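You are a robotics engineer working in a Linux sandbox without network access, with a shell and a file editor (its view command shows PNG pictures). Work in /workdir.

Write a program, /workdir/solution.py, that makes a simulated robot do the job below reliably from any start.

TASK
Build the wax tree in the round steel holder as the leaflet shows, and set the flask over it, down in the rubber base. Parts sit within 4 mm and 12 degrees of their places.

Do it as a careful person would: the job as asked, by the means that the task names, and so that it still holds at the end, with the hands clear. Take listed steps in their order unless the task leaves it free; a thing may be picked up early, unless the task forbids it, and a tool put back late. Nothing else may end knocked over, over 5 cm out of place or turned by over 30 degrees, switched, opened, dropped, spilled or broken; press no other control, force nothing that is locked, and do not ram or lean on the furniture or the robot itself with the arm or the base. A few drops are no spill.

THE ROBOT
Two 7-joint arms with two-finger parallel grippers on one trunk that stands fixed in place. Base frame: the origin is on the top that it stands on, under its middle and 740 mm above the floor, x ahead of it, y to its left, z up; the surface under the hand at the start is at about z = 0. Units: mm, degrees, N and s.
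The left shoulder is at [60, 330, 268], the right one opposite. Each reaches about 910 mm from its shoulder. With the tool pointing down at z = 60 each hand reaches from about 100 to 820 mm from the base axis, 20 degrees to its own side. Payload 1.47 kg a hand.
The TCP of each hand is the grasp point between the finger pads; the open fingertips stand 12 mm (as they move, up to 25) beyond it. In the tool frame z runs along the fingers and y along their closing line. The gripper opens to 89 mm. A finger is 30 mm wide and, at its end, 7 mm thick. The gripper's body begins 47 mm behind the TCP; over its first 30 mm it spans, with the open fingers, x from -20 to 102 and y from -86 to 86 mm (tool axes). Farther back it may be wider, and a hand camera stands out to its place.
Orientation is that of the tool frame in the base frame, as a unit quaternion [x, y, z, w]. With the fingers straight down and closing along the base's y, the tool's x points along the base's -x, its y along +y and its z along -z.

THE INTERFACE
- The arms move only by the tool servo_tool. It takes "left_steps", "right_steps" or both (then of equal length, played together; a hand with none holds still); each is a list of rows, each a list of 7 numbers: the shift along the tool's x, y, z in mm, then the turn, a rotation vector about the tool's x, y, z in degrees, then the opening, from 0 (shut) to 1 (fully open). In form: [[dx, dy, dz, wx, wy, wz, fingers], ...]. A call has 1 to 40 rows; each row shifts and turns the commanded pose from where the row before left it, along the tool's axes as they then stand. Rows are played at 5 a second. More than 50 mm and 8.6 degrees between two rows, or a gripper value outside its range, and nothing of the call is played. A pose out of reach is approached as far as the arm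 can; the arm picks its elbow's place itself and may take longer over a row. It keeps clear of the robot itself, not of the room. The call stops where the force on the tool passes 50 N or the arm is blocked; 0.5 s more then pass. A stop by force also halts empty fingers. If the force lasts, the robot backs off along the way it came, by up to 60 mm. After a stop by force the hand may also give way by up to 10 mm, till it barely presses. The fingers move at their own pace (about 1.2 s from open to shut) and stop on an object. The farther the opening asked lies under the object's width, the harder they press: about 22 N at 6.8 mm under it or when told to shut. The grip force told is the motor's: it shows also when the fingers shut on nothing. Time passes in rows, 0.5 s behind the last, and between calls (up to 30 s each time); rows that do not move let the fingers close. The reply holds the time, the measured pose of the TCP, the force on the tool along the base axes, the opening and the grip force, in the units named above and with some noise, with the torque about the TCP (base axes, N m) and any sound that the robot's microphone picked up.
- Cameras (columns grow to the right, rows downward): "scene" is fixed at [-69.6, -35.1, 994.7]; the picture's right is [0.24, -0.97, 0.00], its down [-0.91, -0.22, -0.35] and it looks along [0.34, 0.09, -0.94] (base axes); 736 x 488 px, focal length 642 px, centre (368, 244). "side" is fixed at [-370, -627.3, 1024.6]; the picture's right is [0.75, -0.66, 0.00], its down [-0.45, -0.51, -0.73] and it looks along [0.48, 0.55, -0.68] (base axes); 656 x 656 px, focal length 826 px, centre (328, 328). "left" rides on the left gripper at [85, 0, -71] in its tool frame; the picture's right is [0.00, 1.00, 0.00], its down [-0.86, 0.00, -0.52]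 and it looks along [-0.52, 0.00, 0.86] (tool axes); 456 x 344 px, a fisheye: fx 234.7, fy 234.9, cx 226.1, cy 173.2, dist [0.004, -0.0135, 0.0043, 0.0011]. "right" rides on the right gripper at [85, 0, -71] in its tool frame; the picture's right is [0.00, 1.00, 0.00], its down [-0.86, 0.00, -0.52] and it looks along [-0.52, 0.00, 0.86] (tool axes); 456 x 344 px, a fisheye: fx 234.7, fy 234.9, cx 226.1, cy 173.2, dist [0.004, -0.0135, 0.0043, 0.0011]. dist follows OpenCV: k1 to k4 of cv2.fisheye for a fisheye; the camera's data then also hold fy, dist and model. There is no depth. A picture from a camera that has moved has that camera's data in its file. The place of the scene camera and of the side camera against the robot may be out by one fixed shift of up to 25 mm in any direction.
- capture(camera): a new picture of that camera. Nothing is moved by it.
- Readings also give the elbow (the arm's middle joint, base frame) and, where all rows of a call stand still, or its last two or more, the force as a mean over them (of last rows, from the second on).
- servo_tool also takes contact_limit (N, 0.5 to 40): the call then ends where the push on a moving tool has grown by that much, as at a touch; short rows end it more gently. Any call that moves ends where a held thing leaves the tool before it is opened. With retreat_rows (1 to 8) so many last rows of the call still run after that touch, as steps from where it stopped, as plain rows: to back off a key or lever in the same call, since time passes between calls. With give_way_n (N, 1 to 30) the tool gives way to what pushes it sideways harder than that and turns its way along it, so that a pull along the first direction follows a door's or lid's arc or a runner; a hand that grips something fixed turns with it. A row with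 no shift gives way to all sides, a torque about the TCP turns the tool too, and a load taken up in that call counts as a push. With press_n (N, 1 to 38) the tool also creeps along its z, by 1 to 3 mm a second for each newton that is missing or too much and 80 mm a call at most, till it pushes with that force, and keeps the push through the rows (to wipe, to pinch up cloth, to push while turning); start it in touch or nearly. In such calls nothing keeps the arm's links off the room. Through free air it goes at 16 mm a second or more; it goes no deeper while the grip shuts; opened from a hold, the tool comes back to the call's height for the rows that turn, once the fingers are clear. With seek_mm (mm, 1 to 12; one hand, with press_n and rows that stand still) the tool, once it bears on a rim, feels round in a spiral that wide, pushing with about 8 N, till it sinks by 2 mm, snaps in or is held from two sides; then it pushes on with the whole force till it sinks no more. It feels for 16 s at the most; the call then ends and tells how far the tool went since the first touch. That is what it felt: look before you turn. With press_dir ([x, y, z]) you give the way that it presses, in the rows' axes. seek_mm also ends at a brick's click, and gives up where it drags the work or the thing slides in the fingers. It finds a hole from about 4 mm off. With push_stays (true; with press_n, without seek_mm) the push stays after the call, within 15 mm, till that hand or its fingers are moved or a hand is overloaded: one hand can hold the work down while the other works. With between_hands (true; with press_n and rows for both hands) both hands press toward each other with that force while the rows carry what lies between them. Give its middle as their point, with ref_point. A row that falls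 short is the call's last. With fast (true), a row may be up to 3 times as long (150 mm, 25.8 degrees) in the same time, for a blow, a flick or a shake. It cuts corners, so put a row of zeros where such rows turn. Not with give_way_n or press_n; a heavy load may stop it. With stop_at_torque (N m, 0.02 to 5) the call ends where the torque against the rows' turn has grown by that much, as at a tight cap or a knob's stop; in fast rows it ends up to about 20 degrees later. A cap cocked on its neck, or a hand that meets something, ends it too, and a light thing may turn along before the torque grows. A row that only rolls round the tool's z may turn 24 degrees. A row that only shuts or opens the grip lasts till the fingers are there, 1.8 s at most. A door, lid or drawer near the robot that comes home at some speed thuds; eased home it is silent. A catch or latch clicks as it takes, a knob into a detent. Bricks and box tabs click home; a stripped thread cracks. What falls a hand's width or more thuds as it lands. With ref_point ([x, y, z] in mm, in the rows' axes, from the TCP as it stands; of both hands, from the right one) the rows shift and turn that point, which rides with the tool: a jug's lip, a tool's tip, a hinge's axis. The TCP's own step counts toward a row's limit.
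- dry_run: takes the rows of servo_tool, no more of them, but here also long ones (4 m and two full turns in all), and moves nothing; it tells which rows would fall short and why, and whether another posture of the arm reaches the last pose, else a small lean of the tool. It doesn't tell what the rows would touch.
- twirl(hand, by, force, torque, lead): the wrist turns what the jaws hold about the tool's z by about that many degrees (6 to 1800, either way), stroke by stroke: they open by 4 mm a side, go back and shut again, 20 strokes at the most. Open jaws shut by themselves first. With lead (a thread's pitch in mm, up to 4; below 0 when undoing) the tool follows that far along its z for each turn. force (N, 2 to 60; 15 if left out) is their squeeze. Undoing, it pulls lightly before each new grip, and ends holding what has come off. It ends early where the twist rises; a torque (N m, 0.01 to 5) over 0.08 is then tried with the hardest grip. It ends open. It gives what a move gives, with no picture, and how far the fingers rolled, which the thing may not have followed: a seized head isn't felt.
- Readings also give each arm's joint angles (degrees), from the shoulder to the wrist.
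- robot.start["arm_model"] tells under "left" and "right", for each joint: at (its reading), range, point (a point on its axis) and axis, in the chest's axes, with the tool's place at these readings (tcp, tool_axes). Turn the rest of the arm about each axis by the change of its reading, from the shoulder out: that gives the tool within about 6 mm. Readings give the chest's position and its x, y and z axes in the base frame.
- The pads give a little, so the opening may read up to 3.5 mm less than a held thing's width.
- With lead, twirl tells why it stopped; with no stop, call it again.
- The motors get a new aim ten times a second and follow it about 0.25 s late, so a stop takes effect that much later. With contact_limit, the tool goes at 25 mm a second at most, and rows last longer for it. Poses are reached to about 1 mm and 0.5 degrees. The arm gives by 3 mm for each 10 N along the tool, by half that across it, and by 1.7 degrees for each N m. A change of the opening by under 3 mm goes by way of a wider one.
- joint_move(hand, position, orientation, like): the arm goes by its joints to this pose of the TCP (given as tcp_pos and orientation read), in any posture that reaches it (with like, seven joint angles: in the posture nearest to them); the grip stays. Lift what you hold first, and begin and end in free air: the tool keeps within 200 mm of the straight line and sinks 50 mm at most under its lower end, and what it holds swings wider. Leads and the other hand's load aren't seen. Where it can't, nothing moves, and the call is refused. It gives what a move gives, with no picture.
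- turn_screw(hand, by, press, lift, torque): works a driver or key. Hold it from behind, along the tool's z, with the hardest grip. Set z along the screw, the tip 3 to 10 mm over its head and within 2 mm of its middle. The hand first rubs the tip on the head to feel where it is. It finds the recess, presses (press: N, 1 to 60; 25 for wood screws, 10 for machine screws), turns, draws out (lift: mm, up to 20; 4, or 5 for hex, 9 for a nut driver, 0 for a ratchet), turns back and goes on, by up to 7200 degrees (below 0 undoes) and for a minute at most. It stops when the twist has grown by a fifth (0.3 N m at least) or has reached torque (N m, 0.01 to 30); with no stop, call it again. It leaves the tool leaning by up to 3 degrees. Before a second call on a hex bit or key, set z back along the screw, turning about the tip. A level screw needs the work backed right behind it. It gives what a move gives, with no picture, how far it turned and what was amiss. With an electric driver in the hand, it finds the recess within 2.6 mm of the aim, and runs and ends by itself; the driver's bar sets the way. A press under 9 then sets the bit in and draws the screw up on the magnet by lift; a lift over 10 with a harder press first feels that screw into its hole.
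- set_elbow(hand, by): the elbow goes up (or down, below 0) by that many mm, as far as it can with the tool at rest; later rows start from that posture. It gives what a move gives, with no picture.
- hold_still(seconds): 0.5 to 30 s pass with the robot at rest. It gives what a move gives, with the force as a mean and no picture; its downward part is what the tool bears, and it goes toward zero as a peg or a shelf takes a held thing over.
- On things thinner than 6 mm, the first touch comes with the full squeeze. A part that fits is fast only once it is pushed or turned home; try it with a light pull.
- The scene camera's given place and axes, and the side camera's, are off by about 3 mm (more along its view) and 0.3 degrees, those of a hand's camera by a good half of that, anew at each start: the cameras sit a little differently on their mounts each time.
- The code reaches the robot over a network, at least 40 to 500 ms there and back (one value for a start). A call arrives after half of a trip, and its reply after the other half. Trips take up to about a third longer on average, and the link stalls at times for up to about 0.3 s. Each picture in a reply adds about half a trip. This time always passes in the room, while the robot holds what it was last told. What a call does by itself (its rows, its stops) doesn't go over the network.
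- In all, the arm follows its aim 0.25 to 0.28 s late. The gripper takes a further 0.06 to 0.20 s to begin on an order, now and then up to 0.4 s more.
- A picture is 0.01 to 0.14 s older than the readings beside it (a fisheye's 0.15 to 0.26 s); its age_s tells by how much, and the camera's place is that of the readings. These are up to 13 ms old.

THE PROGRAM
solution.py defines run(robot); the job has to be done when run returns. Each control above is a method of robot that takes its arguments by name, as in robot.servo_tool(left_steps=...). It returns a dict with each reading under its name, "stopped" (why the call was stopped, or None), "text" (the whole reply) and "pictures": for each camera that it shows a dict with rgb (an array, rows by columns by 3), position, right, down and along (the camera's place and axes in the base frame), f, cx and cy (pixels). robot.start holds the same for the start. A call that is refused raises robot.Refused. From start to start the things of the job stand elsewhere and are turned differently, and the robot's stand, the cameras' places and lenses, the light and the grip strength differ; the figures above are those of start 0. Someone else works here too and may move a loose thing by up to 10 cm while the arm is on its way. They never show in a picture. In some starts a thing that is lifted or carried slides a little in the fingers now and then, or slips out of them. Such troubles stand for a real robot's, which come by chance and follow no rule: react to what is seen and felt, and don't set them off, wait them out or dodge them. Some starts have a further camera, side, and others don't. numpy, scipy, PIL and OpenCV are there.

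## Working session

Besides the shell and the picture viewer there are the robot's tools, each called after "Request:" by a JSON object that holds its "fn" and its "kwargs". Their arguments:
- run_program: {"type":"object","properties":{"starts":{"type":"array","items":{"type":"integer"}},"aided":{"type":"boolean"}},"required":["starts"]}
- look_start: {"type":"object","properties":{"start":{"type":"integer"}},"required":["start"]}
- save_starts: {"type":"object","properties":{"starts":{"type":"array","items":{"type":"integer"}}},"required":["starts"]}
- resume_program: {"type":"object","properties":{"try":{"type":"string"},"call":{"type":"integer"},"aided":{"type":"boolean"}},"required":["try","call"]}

Start 0 reads:
time_s: 0.0
left_tcp_pos: [377.9, 102.1, 307.6]
left_orientation: [0.0, 1.0, 0.0, 0.0]
left_wrist_force: [0.0, 0.5, 0.4]
left_moment: [0.01, 0.0, 0.01]
left_gripper_width: 88.5
left_gripper_force: 0.2
left_joint angles: [44.4, -17.2, -7.6, 121.3, -2.3, 75.8, -142.2]
left_elbow: [34.7, 361.1, 562.5]
right_tcp_pos: [371.6, -276.3, 345.0]
right_orientation: [0.0, 1.0, 0.0, 0.001]
right_wrist_force: [0.1, 0.2, 0.7]
right_moment: [0.0, 0.06, 0.02]
right_gripper_width: 89.2
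right_gripper_force: 0.0
right_joint angles: [72.8, -47.3, -39.6, 124.7, -28.1, 94.5, -138.9]
right_elbow: [33.5, -516.3, 495.3]
chest position: [-0.0, 0.2, 268.0]
chest axes: [[1.0, 0.0004, 0.0], [-0.0004, 1.0, 0.0], [0.0, 0.0, 1.0]]
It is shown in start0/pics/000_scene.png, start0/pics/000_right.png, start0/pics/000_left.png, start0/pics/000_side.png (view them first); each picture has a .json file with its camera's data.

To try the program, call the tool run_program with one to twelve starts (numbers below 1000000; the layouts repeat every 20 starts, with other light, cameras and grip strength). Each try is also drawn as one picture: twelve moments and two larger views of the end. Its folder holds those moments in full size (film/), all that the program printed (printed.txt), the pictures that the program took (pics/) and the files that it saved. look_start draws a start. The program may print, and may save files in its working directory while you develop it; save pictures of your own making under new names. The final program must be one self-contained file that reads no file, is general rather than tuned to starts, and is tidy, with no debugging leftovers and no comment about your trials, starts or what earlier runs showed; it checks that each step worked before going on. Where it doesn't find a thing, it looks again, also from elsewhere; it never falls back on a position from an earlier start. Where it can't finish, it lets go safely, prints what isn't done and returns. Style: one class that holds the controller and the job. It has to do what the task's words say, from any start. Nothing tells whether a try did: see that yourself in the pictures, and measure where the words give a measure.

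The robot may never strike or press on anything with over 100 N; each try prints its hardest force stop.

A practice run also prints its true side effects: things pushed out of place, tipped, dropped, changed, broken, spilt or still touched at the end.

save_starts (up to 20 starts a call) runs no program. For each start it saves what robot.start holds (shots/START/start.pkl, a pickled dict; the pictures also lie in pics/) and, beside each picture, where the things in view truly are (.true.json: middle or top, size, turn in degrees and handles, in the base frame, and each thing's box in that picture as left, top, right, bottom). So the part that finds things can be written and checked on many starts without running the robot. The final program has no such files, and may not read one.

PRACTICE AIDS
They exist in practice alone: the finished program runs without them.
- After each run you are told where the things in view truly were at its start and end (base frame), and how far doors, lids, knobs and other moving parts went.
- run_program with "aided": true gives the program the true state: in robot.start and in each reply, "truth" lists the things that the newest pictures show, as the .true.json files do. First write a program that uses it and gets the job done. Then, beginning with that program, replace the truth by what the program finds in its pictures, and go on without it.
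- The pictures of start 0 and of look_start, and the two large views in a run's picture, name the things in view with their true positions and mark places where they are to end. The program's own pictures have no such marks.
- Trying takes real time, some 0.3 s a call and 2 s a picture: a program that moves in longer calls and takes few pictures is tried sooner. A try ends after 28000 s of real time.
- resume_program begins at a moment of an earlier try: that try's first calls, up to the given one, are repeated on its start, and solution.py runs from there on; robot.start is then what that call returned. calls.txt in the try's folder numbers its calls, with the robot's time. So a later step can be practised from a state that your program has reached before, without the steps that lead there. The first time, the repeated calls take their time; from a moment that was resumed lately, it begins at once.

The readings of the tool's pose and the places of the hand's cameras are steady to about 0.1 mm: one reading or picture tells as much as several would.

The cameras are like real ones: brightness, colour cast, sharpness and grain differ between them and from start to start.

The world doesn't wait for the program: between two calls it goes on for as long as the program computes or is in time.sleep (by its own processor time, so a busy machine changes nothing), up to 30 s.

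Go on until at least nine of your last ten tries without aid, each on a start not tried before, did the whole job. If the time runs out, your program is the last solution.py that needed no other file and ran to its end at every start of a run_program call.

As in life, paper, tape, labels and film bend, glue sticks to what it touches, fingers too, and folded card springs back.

```bash
cd /workdir; ls -laR . | head -50; nproc; free -g; python3 -c "import cv2, numpy, scipy; print(cv2.__version__, numpy.__version__, scipy.__version__)"; for f in start0/pics/*.json; do echo $f; cat $f; echo; done
```

```text
.:
total 16
drwxr-xr-x  4 agent agent 4096 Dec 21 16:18 .
drwxr-xr-x 22 root  root  4096 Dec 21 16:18 ..
drwxr-xr-x  2 agent agent 4096 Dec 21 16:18 pics
drwxr-xr-x  3 agent agent 4096 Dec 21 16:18 start0

./pics:
total 8
drwxr-xr-x 2 agent agent 4096 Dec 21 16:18 .
drwxr-xr-x 4 agent agent 4096 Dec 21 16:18 ..

./start0:
total 12
drwxr-xr-x 3 agent agent 4096 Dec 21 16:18 .
drwxr-xr-x 4 agent agent 4096 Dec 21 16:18 ..
drwxr-xr-x 2 agent agent 4096 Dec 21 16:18 pics

./start0/pics:
total 1500
drwxr-xr-x 2 agent agent   4096 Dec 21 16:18 .
drwxr-xr-x 3 agent agent   4096 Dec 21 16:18 ..
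-rw-r--r-- 1 agent agent    265 Jan  1  1970 000_left.json
-rw-r--r-- 1 agent agent 218875 Jan  1  1970 000_left.png
-rw-r--r-- 1 agent agent    270 Jan  1  1970 000_right.json
-rw-r--r-- 1 agent agent 239318 Jan  1  1970 000_right.png
-rw-r--r-- 1 agent agent    193 Jan  1  1970 000_scene.json
-rw-r--r-- 1 agent agent 492104 Jan  1  1970 000_scene.png
-rw-r--r-- 1 agent agent    198 Jan  1  1970 000_side.json
-rw-r--r-- 1 agent agent 551470 Jan  1  1970 000_side.png
2
               total        used        free      shared  buff/cache   available
Mem:               3           0           3           0           0           3
Swap:              0           0           0
4.12.0 2.3.5 1.16.1
start0/pics/000_left.json
{"position": [292.5, 101.9, 378.9], "right": [-0.002, 1.0, -0.0005], "down": [0.857, 0.0019, 0.5153], "along": [0.5153, 0.0006, -0.857], "f": 234.7, "cx": 226.1, "cy": 173.2, "fy": 234.9, "dist": [0.004, -0.0135, 0.0043, 0.0011], "model": "fisheye", "age_s": 0.185}
start0/pics/000_right.json
{"position": [286.6, -276.1, 415.8], "right": [-0.0009, 1.0, -0.0006], "down": [0.8562, 0.0011, 0.5167], "along": [0.5167, -0.0001, -0.8562], "f": 234.7, "cx": 226.1, "cy": 173.2, "fy": 234.9, "dist": [0.004, -0.0135, 0.0043, 0.0011], "model": "fisheye", "age_s": 0.165}
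start0/pics/000_scene.json
{"position": [-69.6, -35.1, 994.7], "right": [0.2404, -0.9707, 0.0], "down": [-0.9076, -0.2248, -0.3547], "along": [0.3443, 0.0853, -0.935], "f": 641.8, "cx": 368.0, "cy": 244.0, "age_s": 0.07}
start0/pics/000_side.json
{"position": [-370.0, -627.3, 1024.6], "right": [0.7542, -0.6567, 0.0], "down": [-0.4453, -0.5115, -0.7349], "along": [0.4826, 0.5543, -0.6782], "f": 825.8, "cx": 328.0, "cy": 328.0, "age_s": 0.092}
```

View /workdir/start0/pics/000_scene.png

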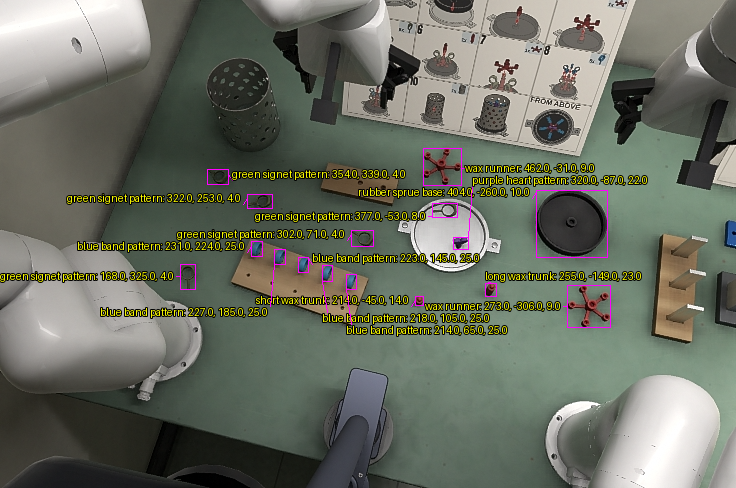

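View /workdir/start0/pics/000_side.png

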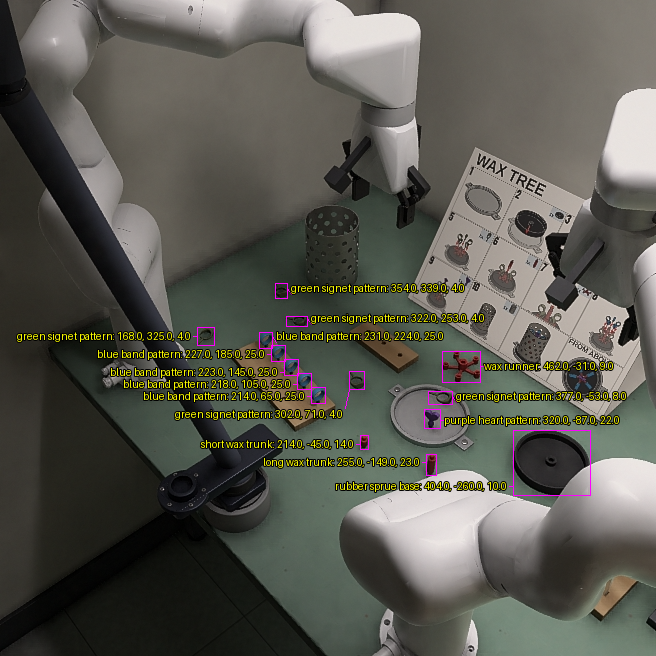

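View /workdir/start0/pics/000_left.png

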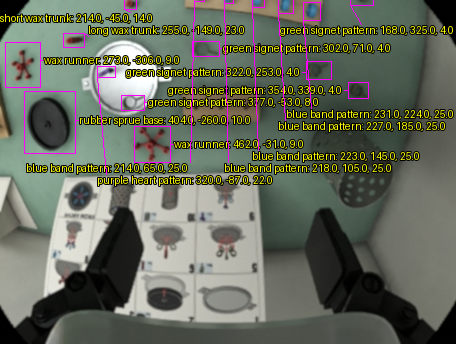

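View /workdir/start0/pics/000_right.png

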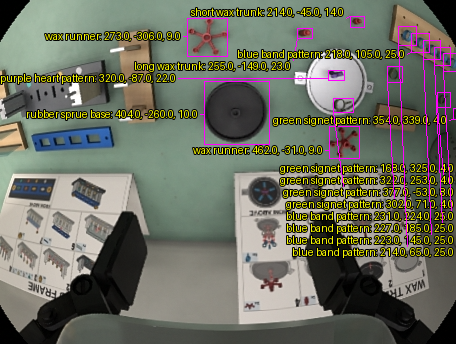

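Request:
{"fn": "save_starts", "kwargs": {"starts": [0,1,2,3,4,5,6,7,8,9,10,11,12,13,14,15,16,17,18,19]}}

```text
shots/0: start.pkl, pics/000_scene.true.json, pics/000_right.true.json, pics/000_left.true.json, pics/000_side.true.json
shots/1: start.pkl, pics/000_scene.true.json, pics/000_right.true.json, pics/000_left.true.json, pics/000_side.true.json
shots/2: start.pkl, pics/000_scene.true.json, pics/000_right.true.json, pics/000_left.true.json, pics/000_side.true.json
shots/3: start.pkl, pics/000_scene.true.json, pics/000_right.true.json, pics/000_left.true.json, pics/000_side.true.json
shots/4: start.pkl, pics/000_scene.true.json, pics/000_right.true.json, pics/000_left.true.json, pics/000_side.true.json
shots/5: start.pkl, pics/000_scene.true.json, pics/000_right.true.json, pics/000_left.true.json, pics/000_side.true.json
shots/6: start.pkl, pics/000_scene.true.json, pics/000_right.true.json, pics/000_left.true.json, pics/000_side.true.json
shots/7: start.pkl, pics/000_scene.true.json, pics/000_right.true.json, pics/000_left.true.json, pics/000_side.true.json
shots/8: start.pkl, pics/000_scene.true.json, pics/000_right.true.json, pics/000_left.true.json, pics/000_side.true.json
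shots/9: start.pkl, pics/000_scene.true.json, pics/000_right.true.json, pics/000_left.true.json, pics/000_side.true.json
shots/10: start.pkl, pics/000_scene.true.json, pics/000_right.true.json, pics/000_left.true.json, pics/000_side.true.json
shots/11: start.pkl, pics/000_scene.true.json, pics/000_right.true.json, pics/000_left.true.json, pics/000_side.true.json
shots/12: start.pkl, pics/000_scene.true.json, pics/000_right.true.json, pics/000_left.true.json, pics/000_side.true.json
shots/13: start.pkl, pics/000_scene.true.json, pics/000_right.true.json, pics/000_left.true.json, pics/000_side.true.json
shots/14: start.pkl, pics/000_scene.true.json, pics/000_right.true.json, pics/000_left.true.json, pics/000_side.true.json
shots/15: start.pkl, pics/000_scene.true.json, pics/000_right.true.json, pics/000_left.true.json, pics/000_side.true.json
shots/16: start.pkl, pics/000_scene.true.json, pics/000_right.true.json, pics/000_left.true.json, pics/000_side.true.json
shots/17: start.pkl, pics/000_scene.true.json, pics/000_right.true.json, pics/000_left.true.json, pics/000_side.true.json
shots/18: start.pkl, pics/000_scene.true.json, pics/000_right.true.json, pics/000_left.true.json, pics/000_side.true.json
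shots/19: start.pkl, pics/000_scene.true.json, pics/000_right.true.json, pics/000_left.true.json, pics/000_side.true.json
```

```bash
cd /workdir; ls shots/0 shots/0/pics; cat shots/0/pics/000_scene.true.json; echo; python3 -c "
import pickle
d=pickle.load(open('shots/0/start.pkl','rb'))
for k,v in d.items():
    if k!='pictures': print(k, v)
print(d['pictures'].keys())
"
```

```text
shots/0:
pics
start.pkl

shots/0/pics:
000_left.json
000_left.png
000_left.true.json
000_right.json
000_right.png
000_right.true.json
000_scene.json
000_scene.png
000_scene.true.json
000_side.json
000_side.png
000_side.true.json
{"time_s": 0.0, "things": [{"name": "rubber sprue base", "centre": [404.0, -260.0, 10.0], "size": [112.0, 112.0, 19.0], "yaw": -164.0, "tilt": 0, "foot_top_z": [0.0, 19.0], "box": [536, 190, 607, 257]}, {"name": "short wax trunk", "centre": [214.0, -45.0, 14.0], "size": [12.0, 12.0, 27.0], "yaw": -148.0, "tilt": 0, "foot_top_z": [0.0, 27.0], "box": [415, 296, 423, 305]}, {"name": "wax runner", "centre": [462.0, -31.0, 9.0], "size": [65.0, 63.0, 18.0], "yaw": 81.0, "tilt": 0, "foot_top_z": [0.0, 18.0], "box": [423, 148, 461, 185]}, {"name": "green signet pattern", "centre": [168.0, 325.0, 4.0], "size": [23.0, 11.0, 40.0], "yaw": 110.0, "tilt": 85, "foot_top_z": [-4.0, 11.0], "box": [180, 264, 195, 289]}, {"name": "green signet pattern", "centre": [354.0, 339.0, 4.0], "size": [23.0, 11.0, 40.0], "yaw": -20.0, "tilt": 85, "foot_top_z": [-4.0, 11.0], "box": [207, 169, 228, 184]}, {"name": "green signet pattern", "centre": [322.0, 253.0, 4.0], "size": [23.0, 11.0, 40.0], "yaw": 27.0, "tilt": 85, "foot_top_z": [-4.0, 11.0], "box": [247, 194, 272, 208]}, {"name": "green signet pattern", "centre": [377.0, -53.0, 8.0], "size": [23.0, 11.0, 40.0], "yaw": 16.0, "tilt": 85, "foot_top_z":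 [0.0, 15.0], "box": [432, 203, 457, 217]}, {"name": "green signet pattern", "centre": [302.0, 71.0, 4.0], "size": [23.0, 11.0, 40.0], "yaw": -19.0, "tilt": 85, "foot_top_z": [-4.0, 11.0], "box": [351, 230, 373, 246]}, {"name": "long wax trunk", "centre": [255.0, -149.0, 23.0], "size": [12.0, 12.0, 45.0], "yaw": -2.0, "tilt": 0, "foot_top_z": [0.0, 45.0], "box": [485, 283, 496, 296]}, {"name": "wax runner", "centre": [273.0, -306.0, 9.0], "size": [65.0, 63.0, 18.0], "yaw": 119.0, "tilt": 0, "foot_top_z": [0.0, 18.0], "box": [567, 285, 610, 327]}, {"name": "blue band pattern", "centre": [231.0, 224.0, 25.0], "size": [23.0, 9.0, 38.0], "yaw": -6.0, "tilt": 0, "foot_top_z": [6.0, 45.0], "box": [251, 241, 262, 256]}, {"name": "blue band pattern", "centre": [227.0, 185.0, 25.0], "size": [23.0, 9.0, 38.0], "yaw": -6.0, "tilt": 0, "foot_top_z": [6.0, 45.0], "box": [274, 249, 285, 264]}, {"name": "blue band pattern", "centre": [223.0, 145.0, 25.0], "size": [23.0, 9.0, 38.0], "yaw": -6.0, "tilt": 0, "foot_top_z": [6.0, 45.0], "box": [298, 257, 308, 272]}, {"name": "blue band pattern", "centre": [218.0, 105.0, 25.0], "size": [23.0, 9.0, 38.0], "yaw": -6.0, "tilt": 0, "foot_top_z": [6.0, 45.0], "box": [322, 265, 332, 281]}, {"name": "blue band pattern", "centre": [214.0, 65.0, 25.0], "size": [23.0, 9.0, 38.0], "yaw": -6.0, "tilt": 0, "foot_top_z": [6.0, 45.0], "box": [346, 274, 356, 289]}, {"name": "purple heart pattern", "centre": [320.0, -87.0, 22.0], "size": [24.0, 10.0, 36.0], "yaw": 112.0, "tilt": 0, "foot_top_z": [4.0, 40.0], "box": [453, 237, 468, 249]}]}
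stopped None
text time_s: 0.0
left_tcp_pos: [377.9, 102.1, 307.6]
left_orientation: [0.0, 1.0, 0.0, 0.0]
left_wrist_force: [0.0, 0.5, 0.4]
left_moment: [0.01, 0.0, 0.01]
left_gripper_width: 88.5
left_gripper_force: 0.2
left_joint angles: [44.4, -17.2, -7.6, 121.3, -2.3, 75.8, -142.2]
left_elbow: [34.7, 361.1, 562.5]
right_tcp_pos: [371.6, -276.3, 345.0]
right_orientation: [0.0, 1.0, 0.0, 0.001]
right_wrist_force: [0.1, 0.2, 0.7]
right_moment: [0.0, 0.06, 0.02]
right_gripper_width: 89.2
right_gripper_force: 0.0
right_joint angles: [72.8, -47.3, -39.6, 124.7, -28.1, 94.5, -138.9]
right_elbow: [33.5, -516.3, 495.3]
chest position: [-0.0, 0.2, 268.0]
chest axes: [[1.0, 0.0004, 0.0], [-0.0004, 1.0, 0.0], [0.0, 0.0, 1.0]]
time_s 0.0
left_tcp_pos [377.9, 102.1, 307.6]
left_orientation [0.0, 1.0, 0.0, 0.0]
left_wrist_force [0.0, 0.5, 0.4]
left_moment [0.01, 0.0, 0.01]
left_gripper_width 88.5
left_gripper_force 0.2
left_joint angles [44.4, -17.2, -7.6, 121.3, -2.3, 75.8, -142.2]
left_elbow [34.7, 361.1, 562.5]
right_tcp_pos [371.6, -276.3, 345.0]
right_orientation [0.0, 1.0, 0.0, 0.001]
right_wrist_force [0.1, 0.2, 0.7]
right_moment [0.0, 0.06, 0.02]
right_gripper_width 89.2
right_gripper_force 0.0
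right_joint angles [72.8, -47.3, -39.6, 124.7, -28.1, 94.5, -138.9]
right_elbow [33.5, -516.3, 495.3]
chest position [-0.0, 0.2, 268.0]
chest axes [[1.0, 0.0004, 0.0], [-0.0004, 1.0, 0.0], [0.0, 0.0, 1.0]]
arm_model {'left': {'at': [44.4, -17.19, -7.56, 121.26, -2.3, 75.8, -142.24], 'range': [[-175.0, 175.0], [-116.0, 118.0], [-175.0, 175.0], [-3.0, 181.0], [-175.0, 175.0], [-95.0, 178.0], [-175.0, 175.0]], 'point': [[60.0, 330.0, 0.0], [60.0, 330.0, 0.0], [-1.9, 390.6, 279.9], [38.5, 360.7, 295.3], [318.0, 148.4, 286.4], [318.0, 148.4, 286.4], [378.1, 101.9, 189.4]], 'axis': [[0.0, 0.0, -1.0], [0.6996, 0.7145, 0.0], [0.2112, -0.2068, -0.9553], [0.6037, 0.7963, -0.0389], [-0.7667, 0.5933, 0.2453], [0.612, 0.7909, 0.0], [-0.0001, 0.0001, 1.0]], 'slides': [False, False, False, False, False, False, False], 'tcp': [378.1, 101.8, 39.6], 'tool_axes': [[-1.0, -0.0004, -0.0001], [-0.0004, 1.0, -0.0001], [0.0001, -0.0001, -1.0]]}, 'right': {'at': [72.81, -47.32, -39.62, 124.7, -28.12, 94.53, -138.89], 'range': [[-175.0, 175.0], [-116.0, 118.0], [-175.0, 175.0], [-3.0, 181.0], [-175.0, 175.0], [-95.0, 178.0], [-175.0, 175.0]], 'point': [[60.0, -330.0, 0.0], [60.0, -330.0, 0.0], [-3.7, -535.8, 198.7], [36.4, -519.5, 228.4], [313.6, -326.2, 323.8], [313.6, -326.2, 323.8], [371.1, -276.3, 226.9]], 'axis': [[0.0, 0.0, 1.0], [-0.9553, 0.2956, 0.0], [-0.2173, -0.7022, 0.678], [-0.6081, 0.6407, 0.4688], [0.7514, 0.655, 0.0796], [-0.657, 0.7539, -0.0013], [0.0013, -0.0006, -1.0]], 'slides': [False, False, False, False, False, False, False], 'tcp': [371.2, -276.4, 77.1], 'tool_axes': [[-1.0, 0.0007, -0.0013], [0.0007, 1.0, -0.0006], [0.0013, -0.0006, -1.0]]}}
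dict_keys(['scene', 'right', 'left', 'side'])
```

```bash
cd /workdir; mkdir -p v; python3 -c "
import cv2
for n in ['scene','side','left','right']:
    im=cv2.imread(f'shots/0/pics/000_{n}.png')
    s=2.5 if n in('left','right') else 2
    cv2.imwrite(f'v/{n}.png',cv2.resize(im,None,fx=s,fy=s,interpolation=cv2.INTER_CUBIC))
"
```

```text
(no output)
```

View /workdir/v/scene.png

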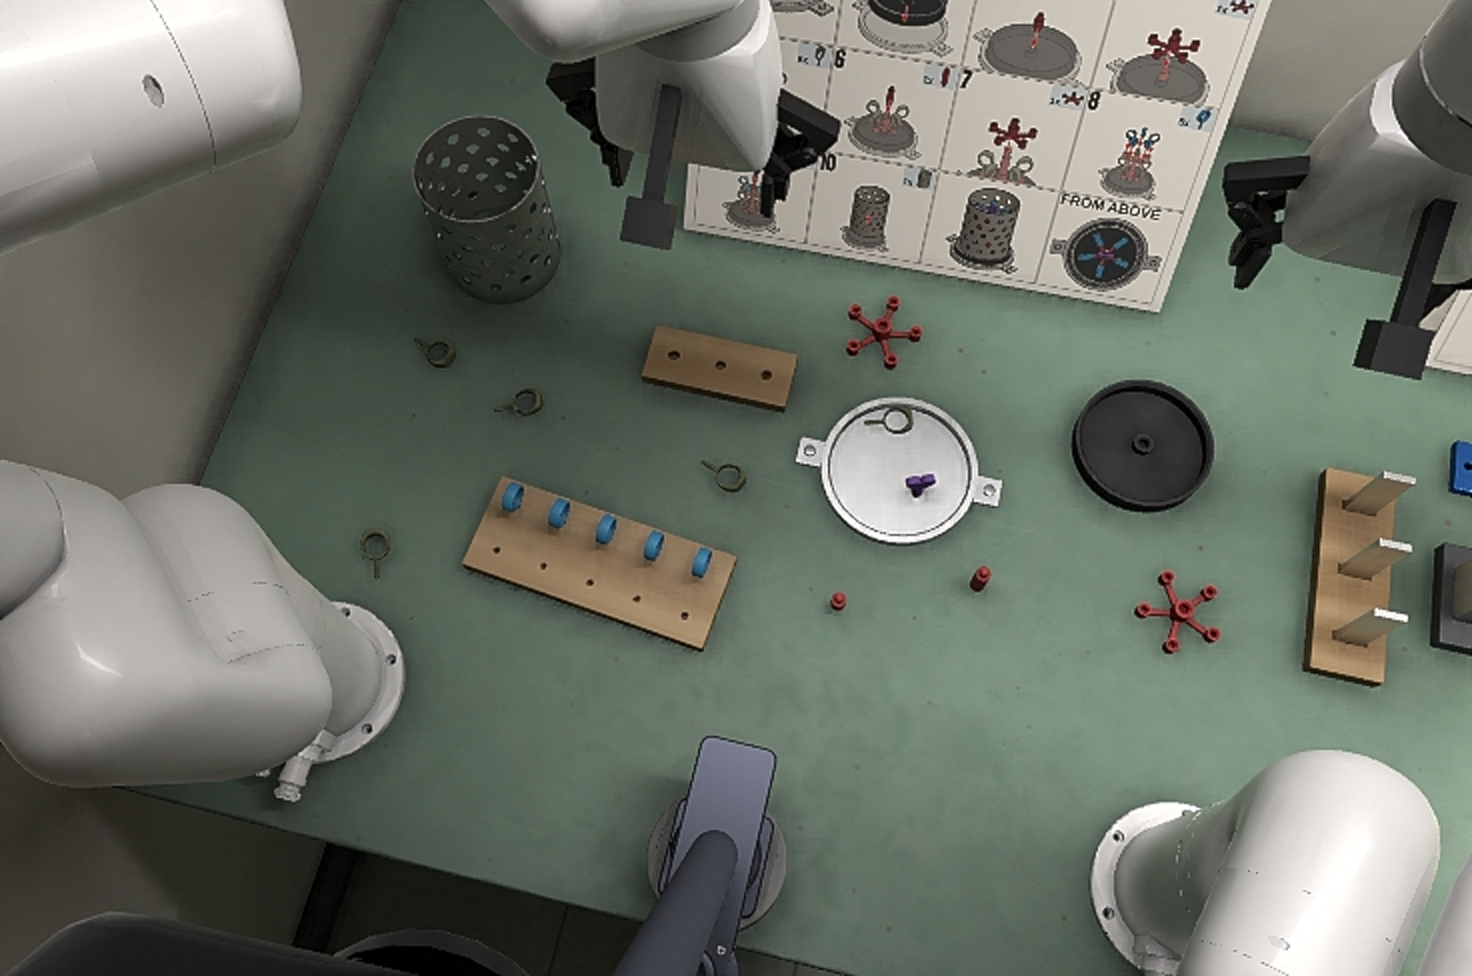

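View /workdir/v/side.png

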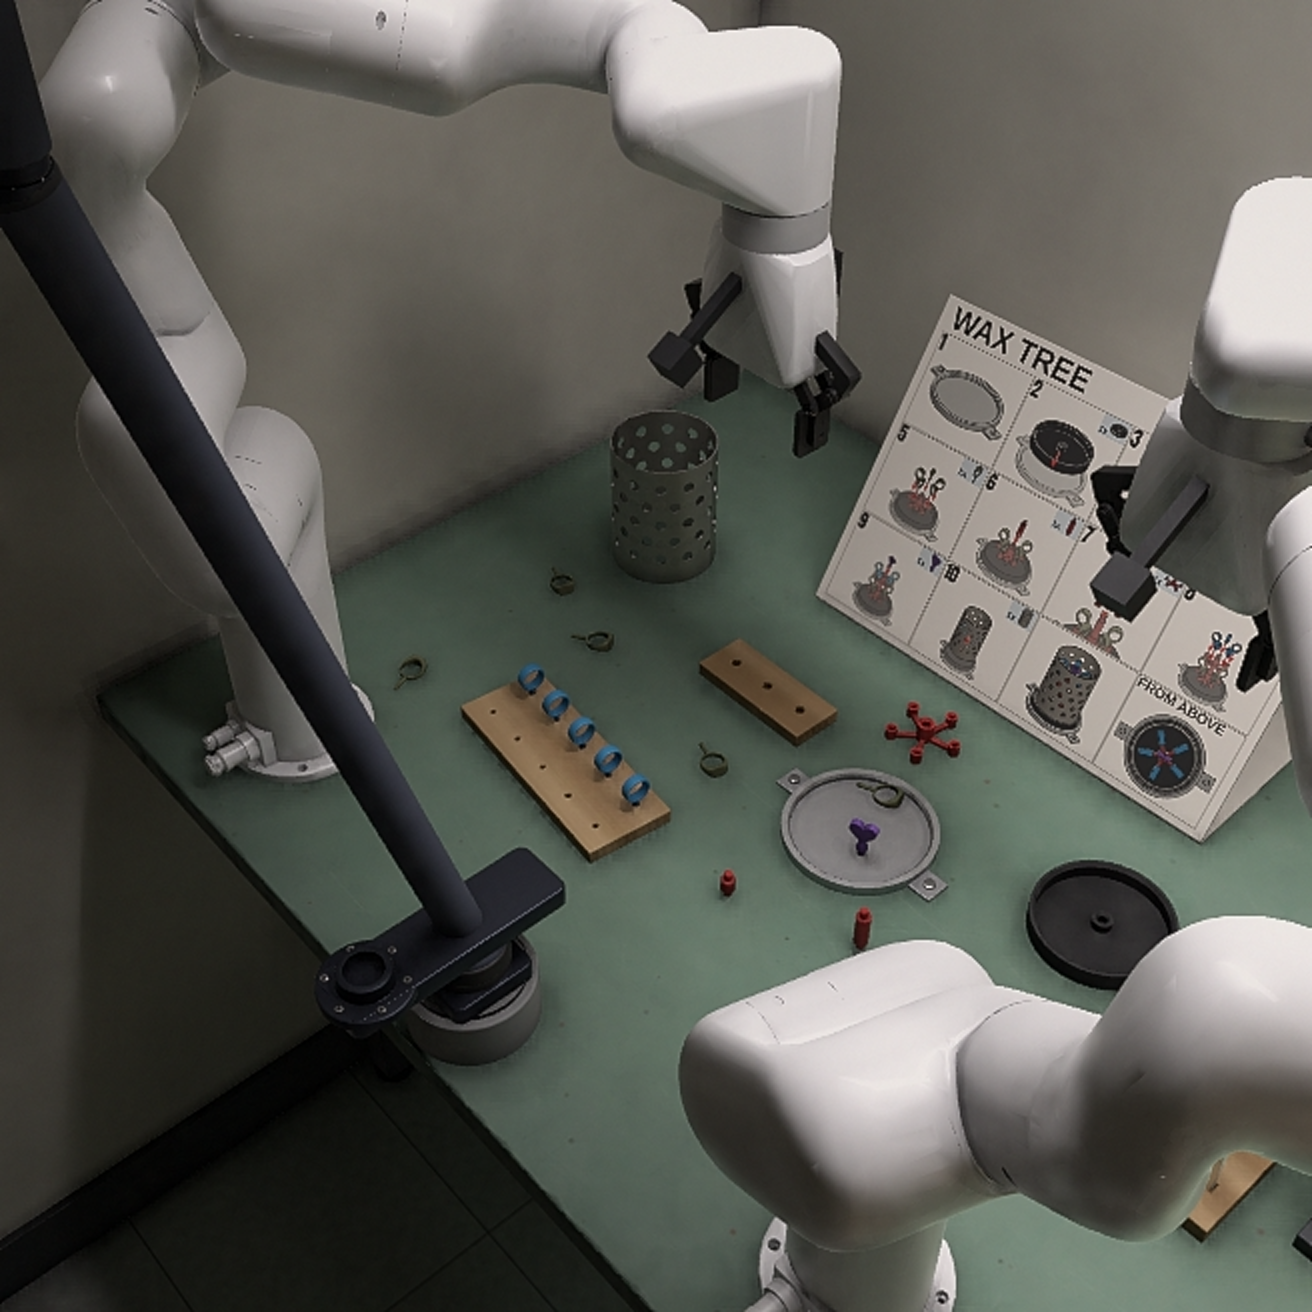

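```bash
cd /workdir; python3 -c "
import cv2, numpy as np
for k in range(5):
    ims=[]
    for s in range(k*4,k*4+4):
        im=cv2.imread(f'shots/{s}/pics/000_scene.png')
        print(s, im.shape)
        im=cv2.resize(im,(920,610),interpolation=cv2.INTER_CUBIC)
        cv2.putText(im,str(s),(10,30),0,1,(0,255,255),2)
        ims.append(im)
    cv2.imwrite(f'v/m{k}.png',np.vstack([np.hstack(ims[:2]),np.hstack(ims[2:])]))
"
```

```text
0 (488, 736, 3)
1 (488, 736, 3)
2 (488, 736, 3)
3 (488, 736, 3)
4 (488, 736, 3)
5 (488, 736, 3)
6 (488, 736, 3)
7 (488, 736, 3)
8 (488, 736, 3)
9 (488, 736, 3)
10 (488, 736, 3)
11 (488, 736, 3)
12 (488, 736, 3)
13 (488, 736, 3)
14 (488, 736, 3)
15 (488, 736, 3)
16 (488, 736, 3)
17 (488, 736, 3)
18 (488, 736, 3)
19 (488, 736, 3)
```

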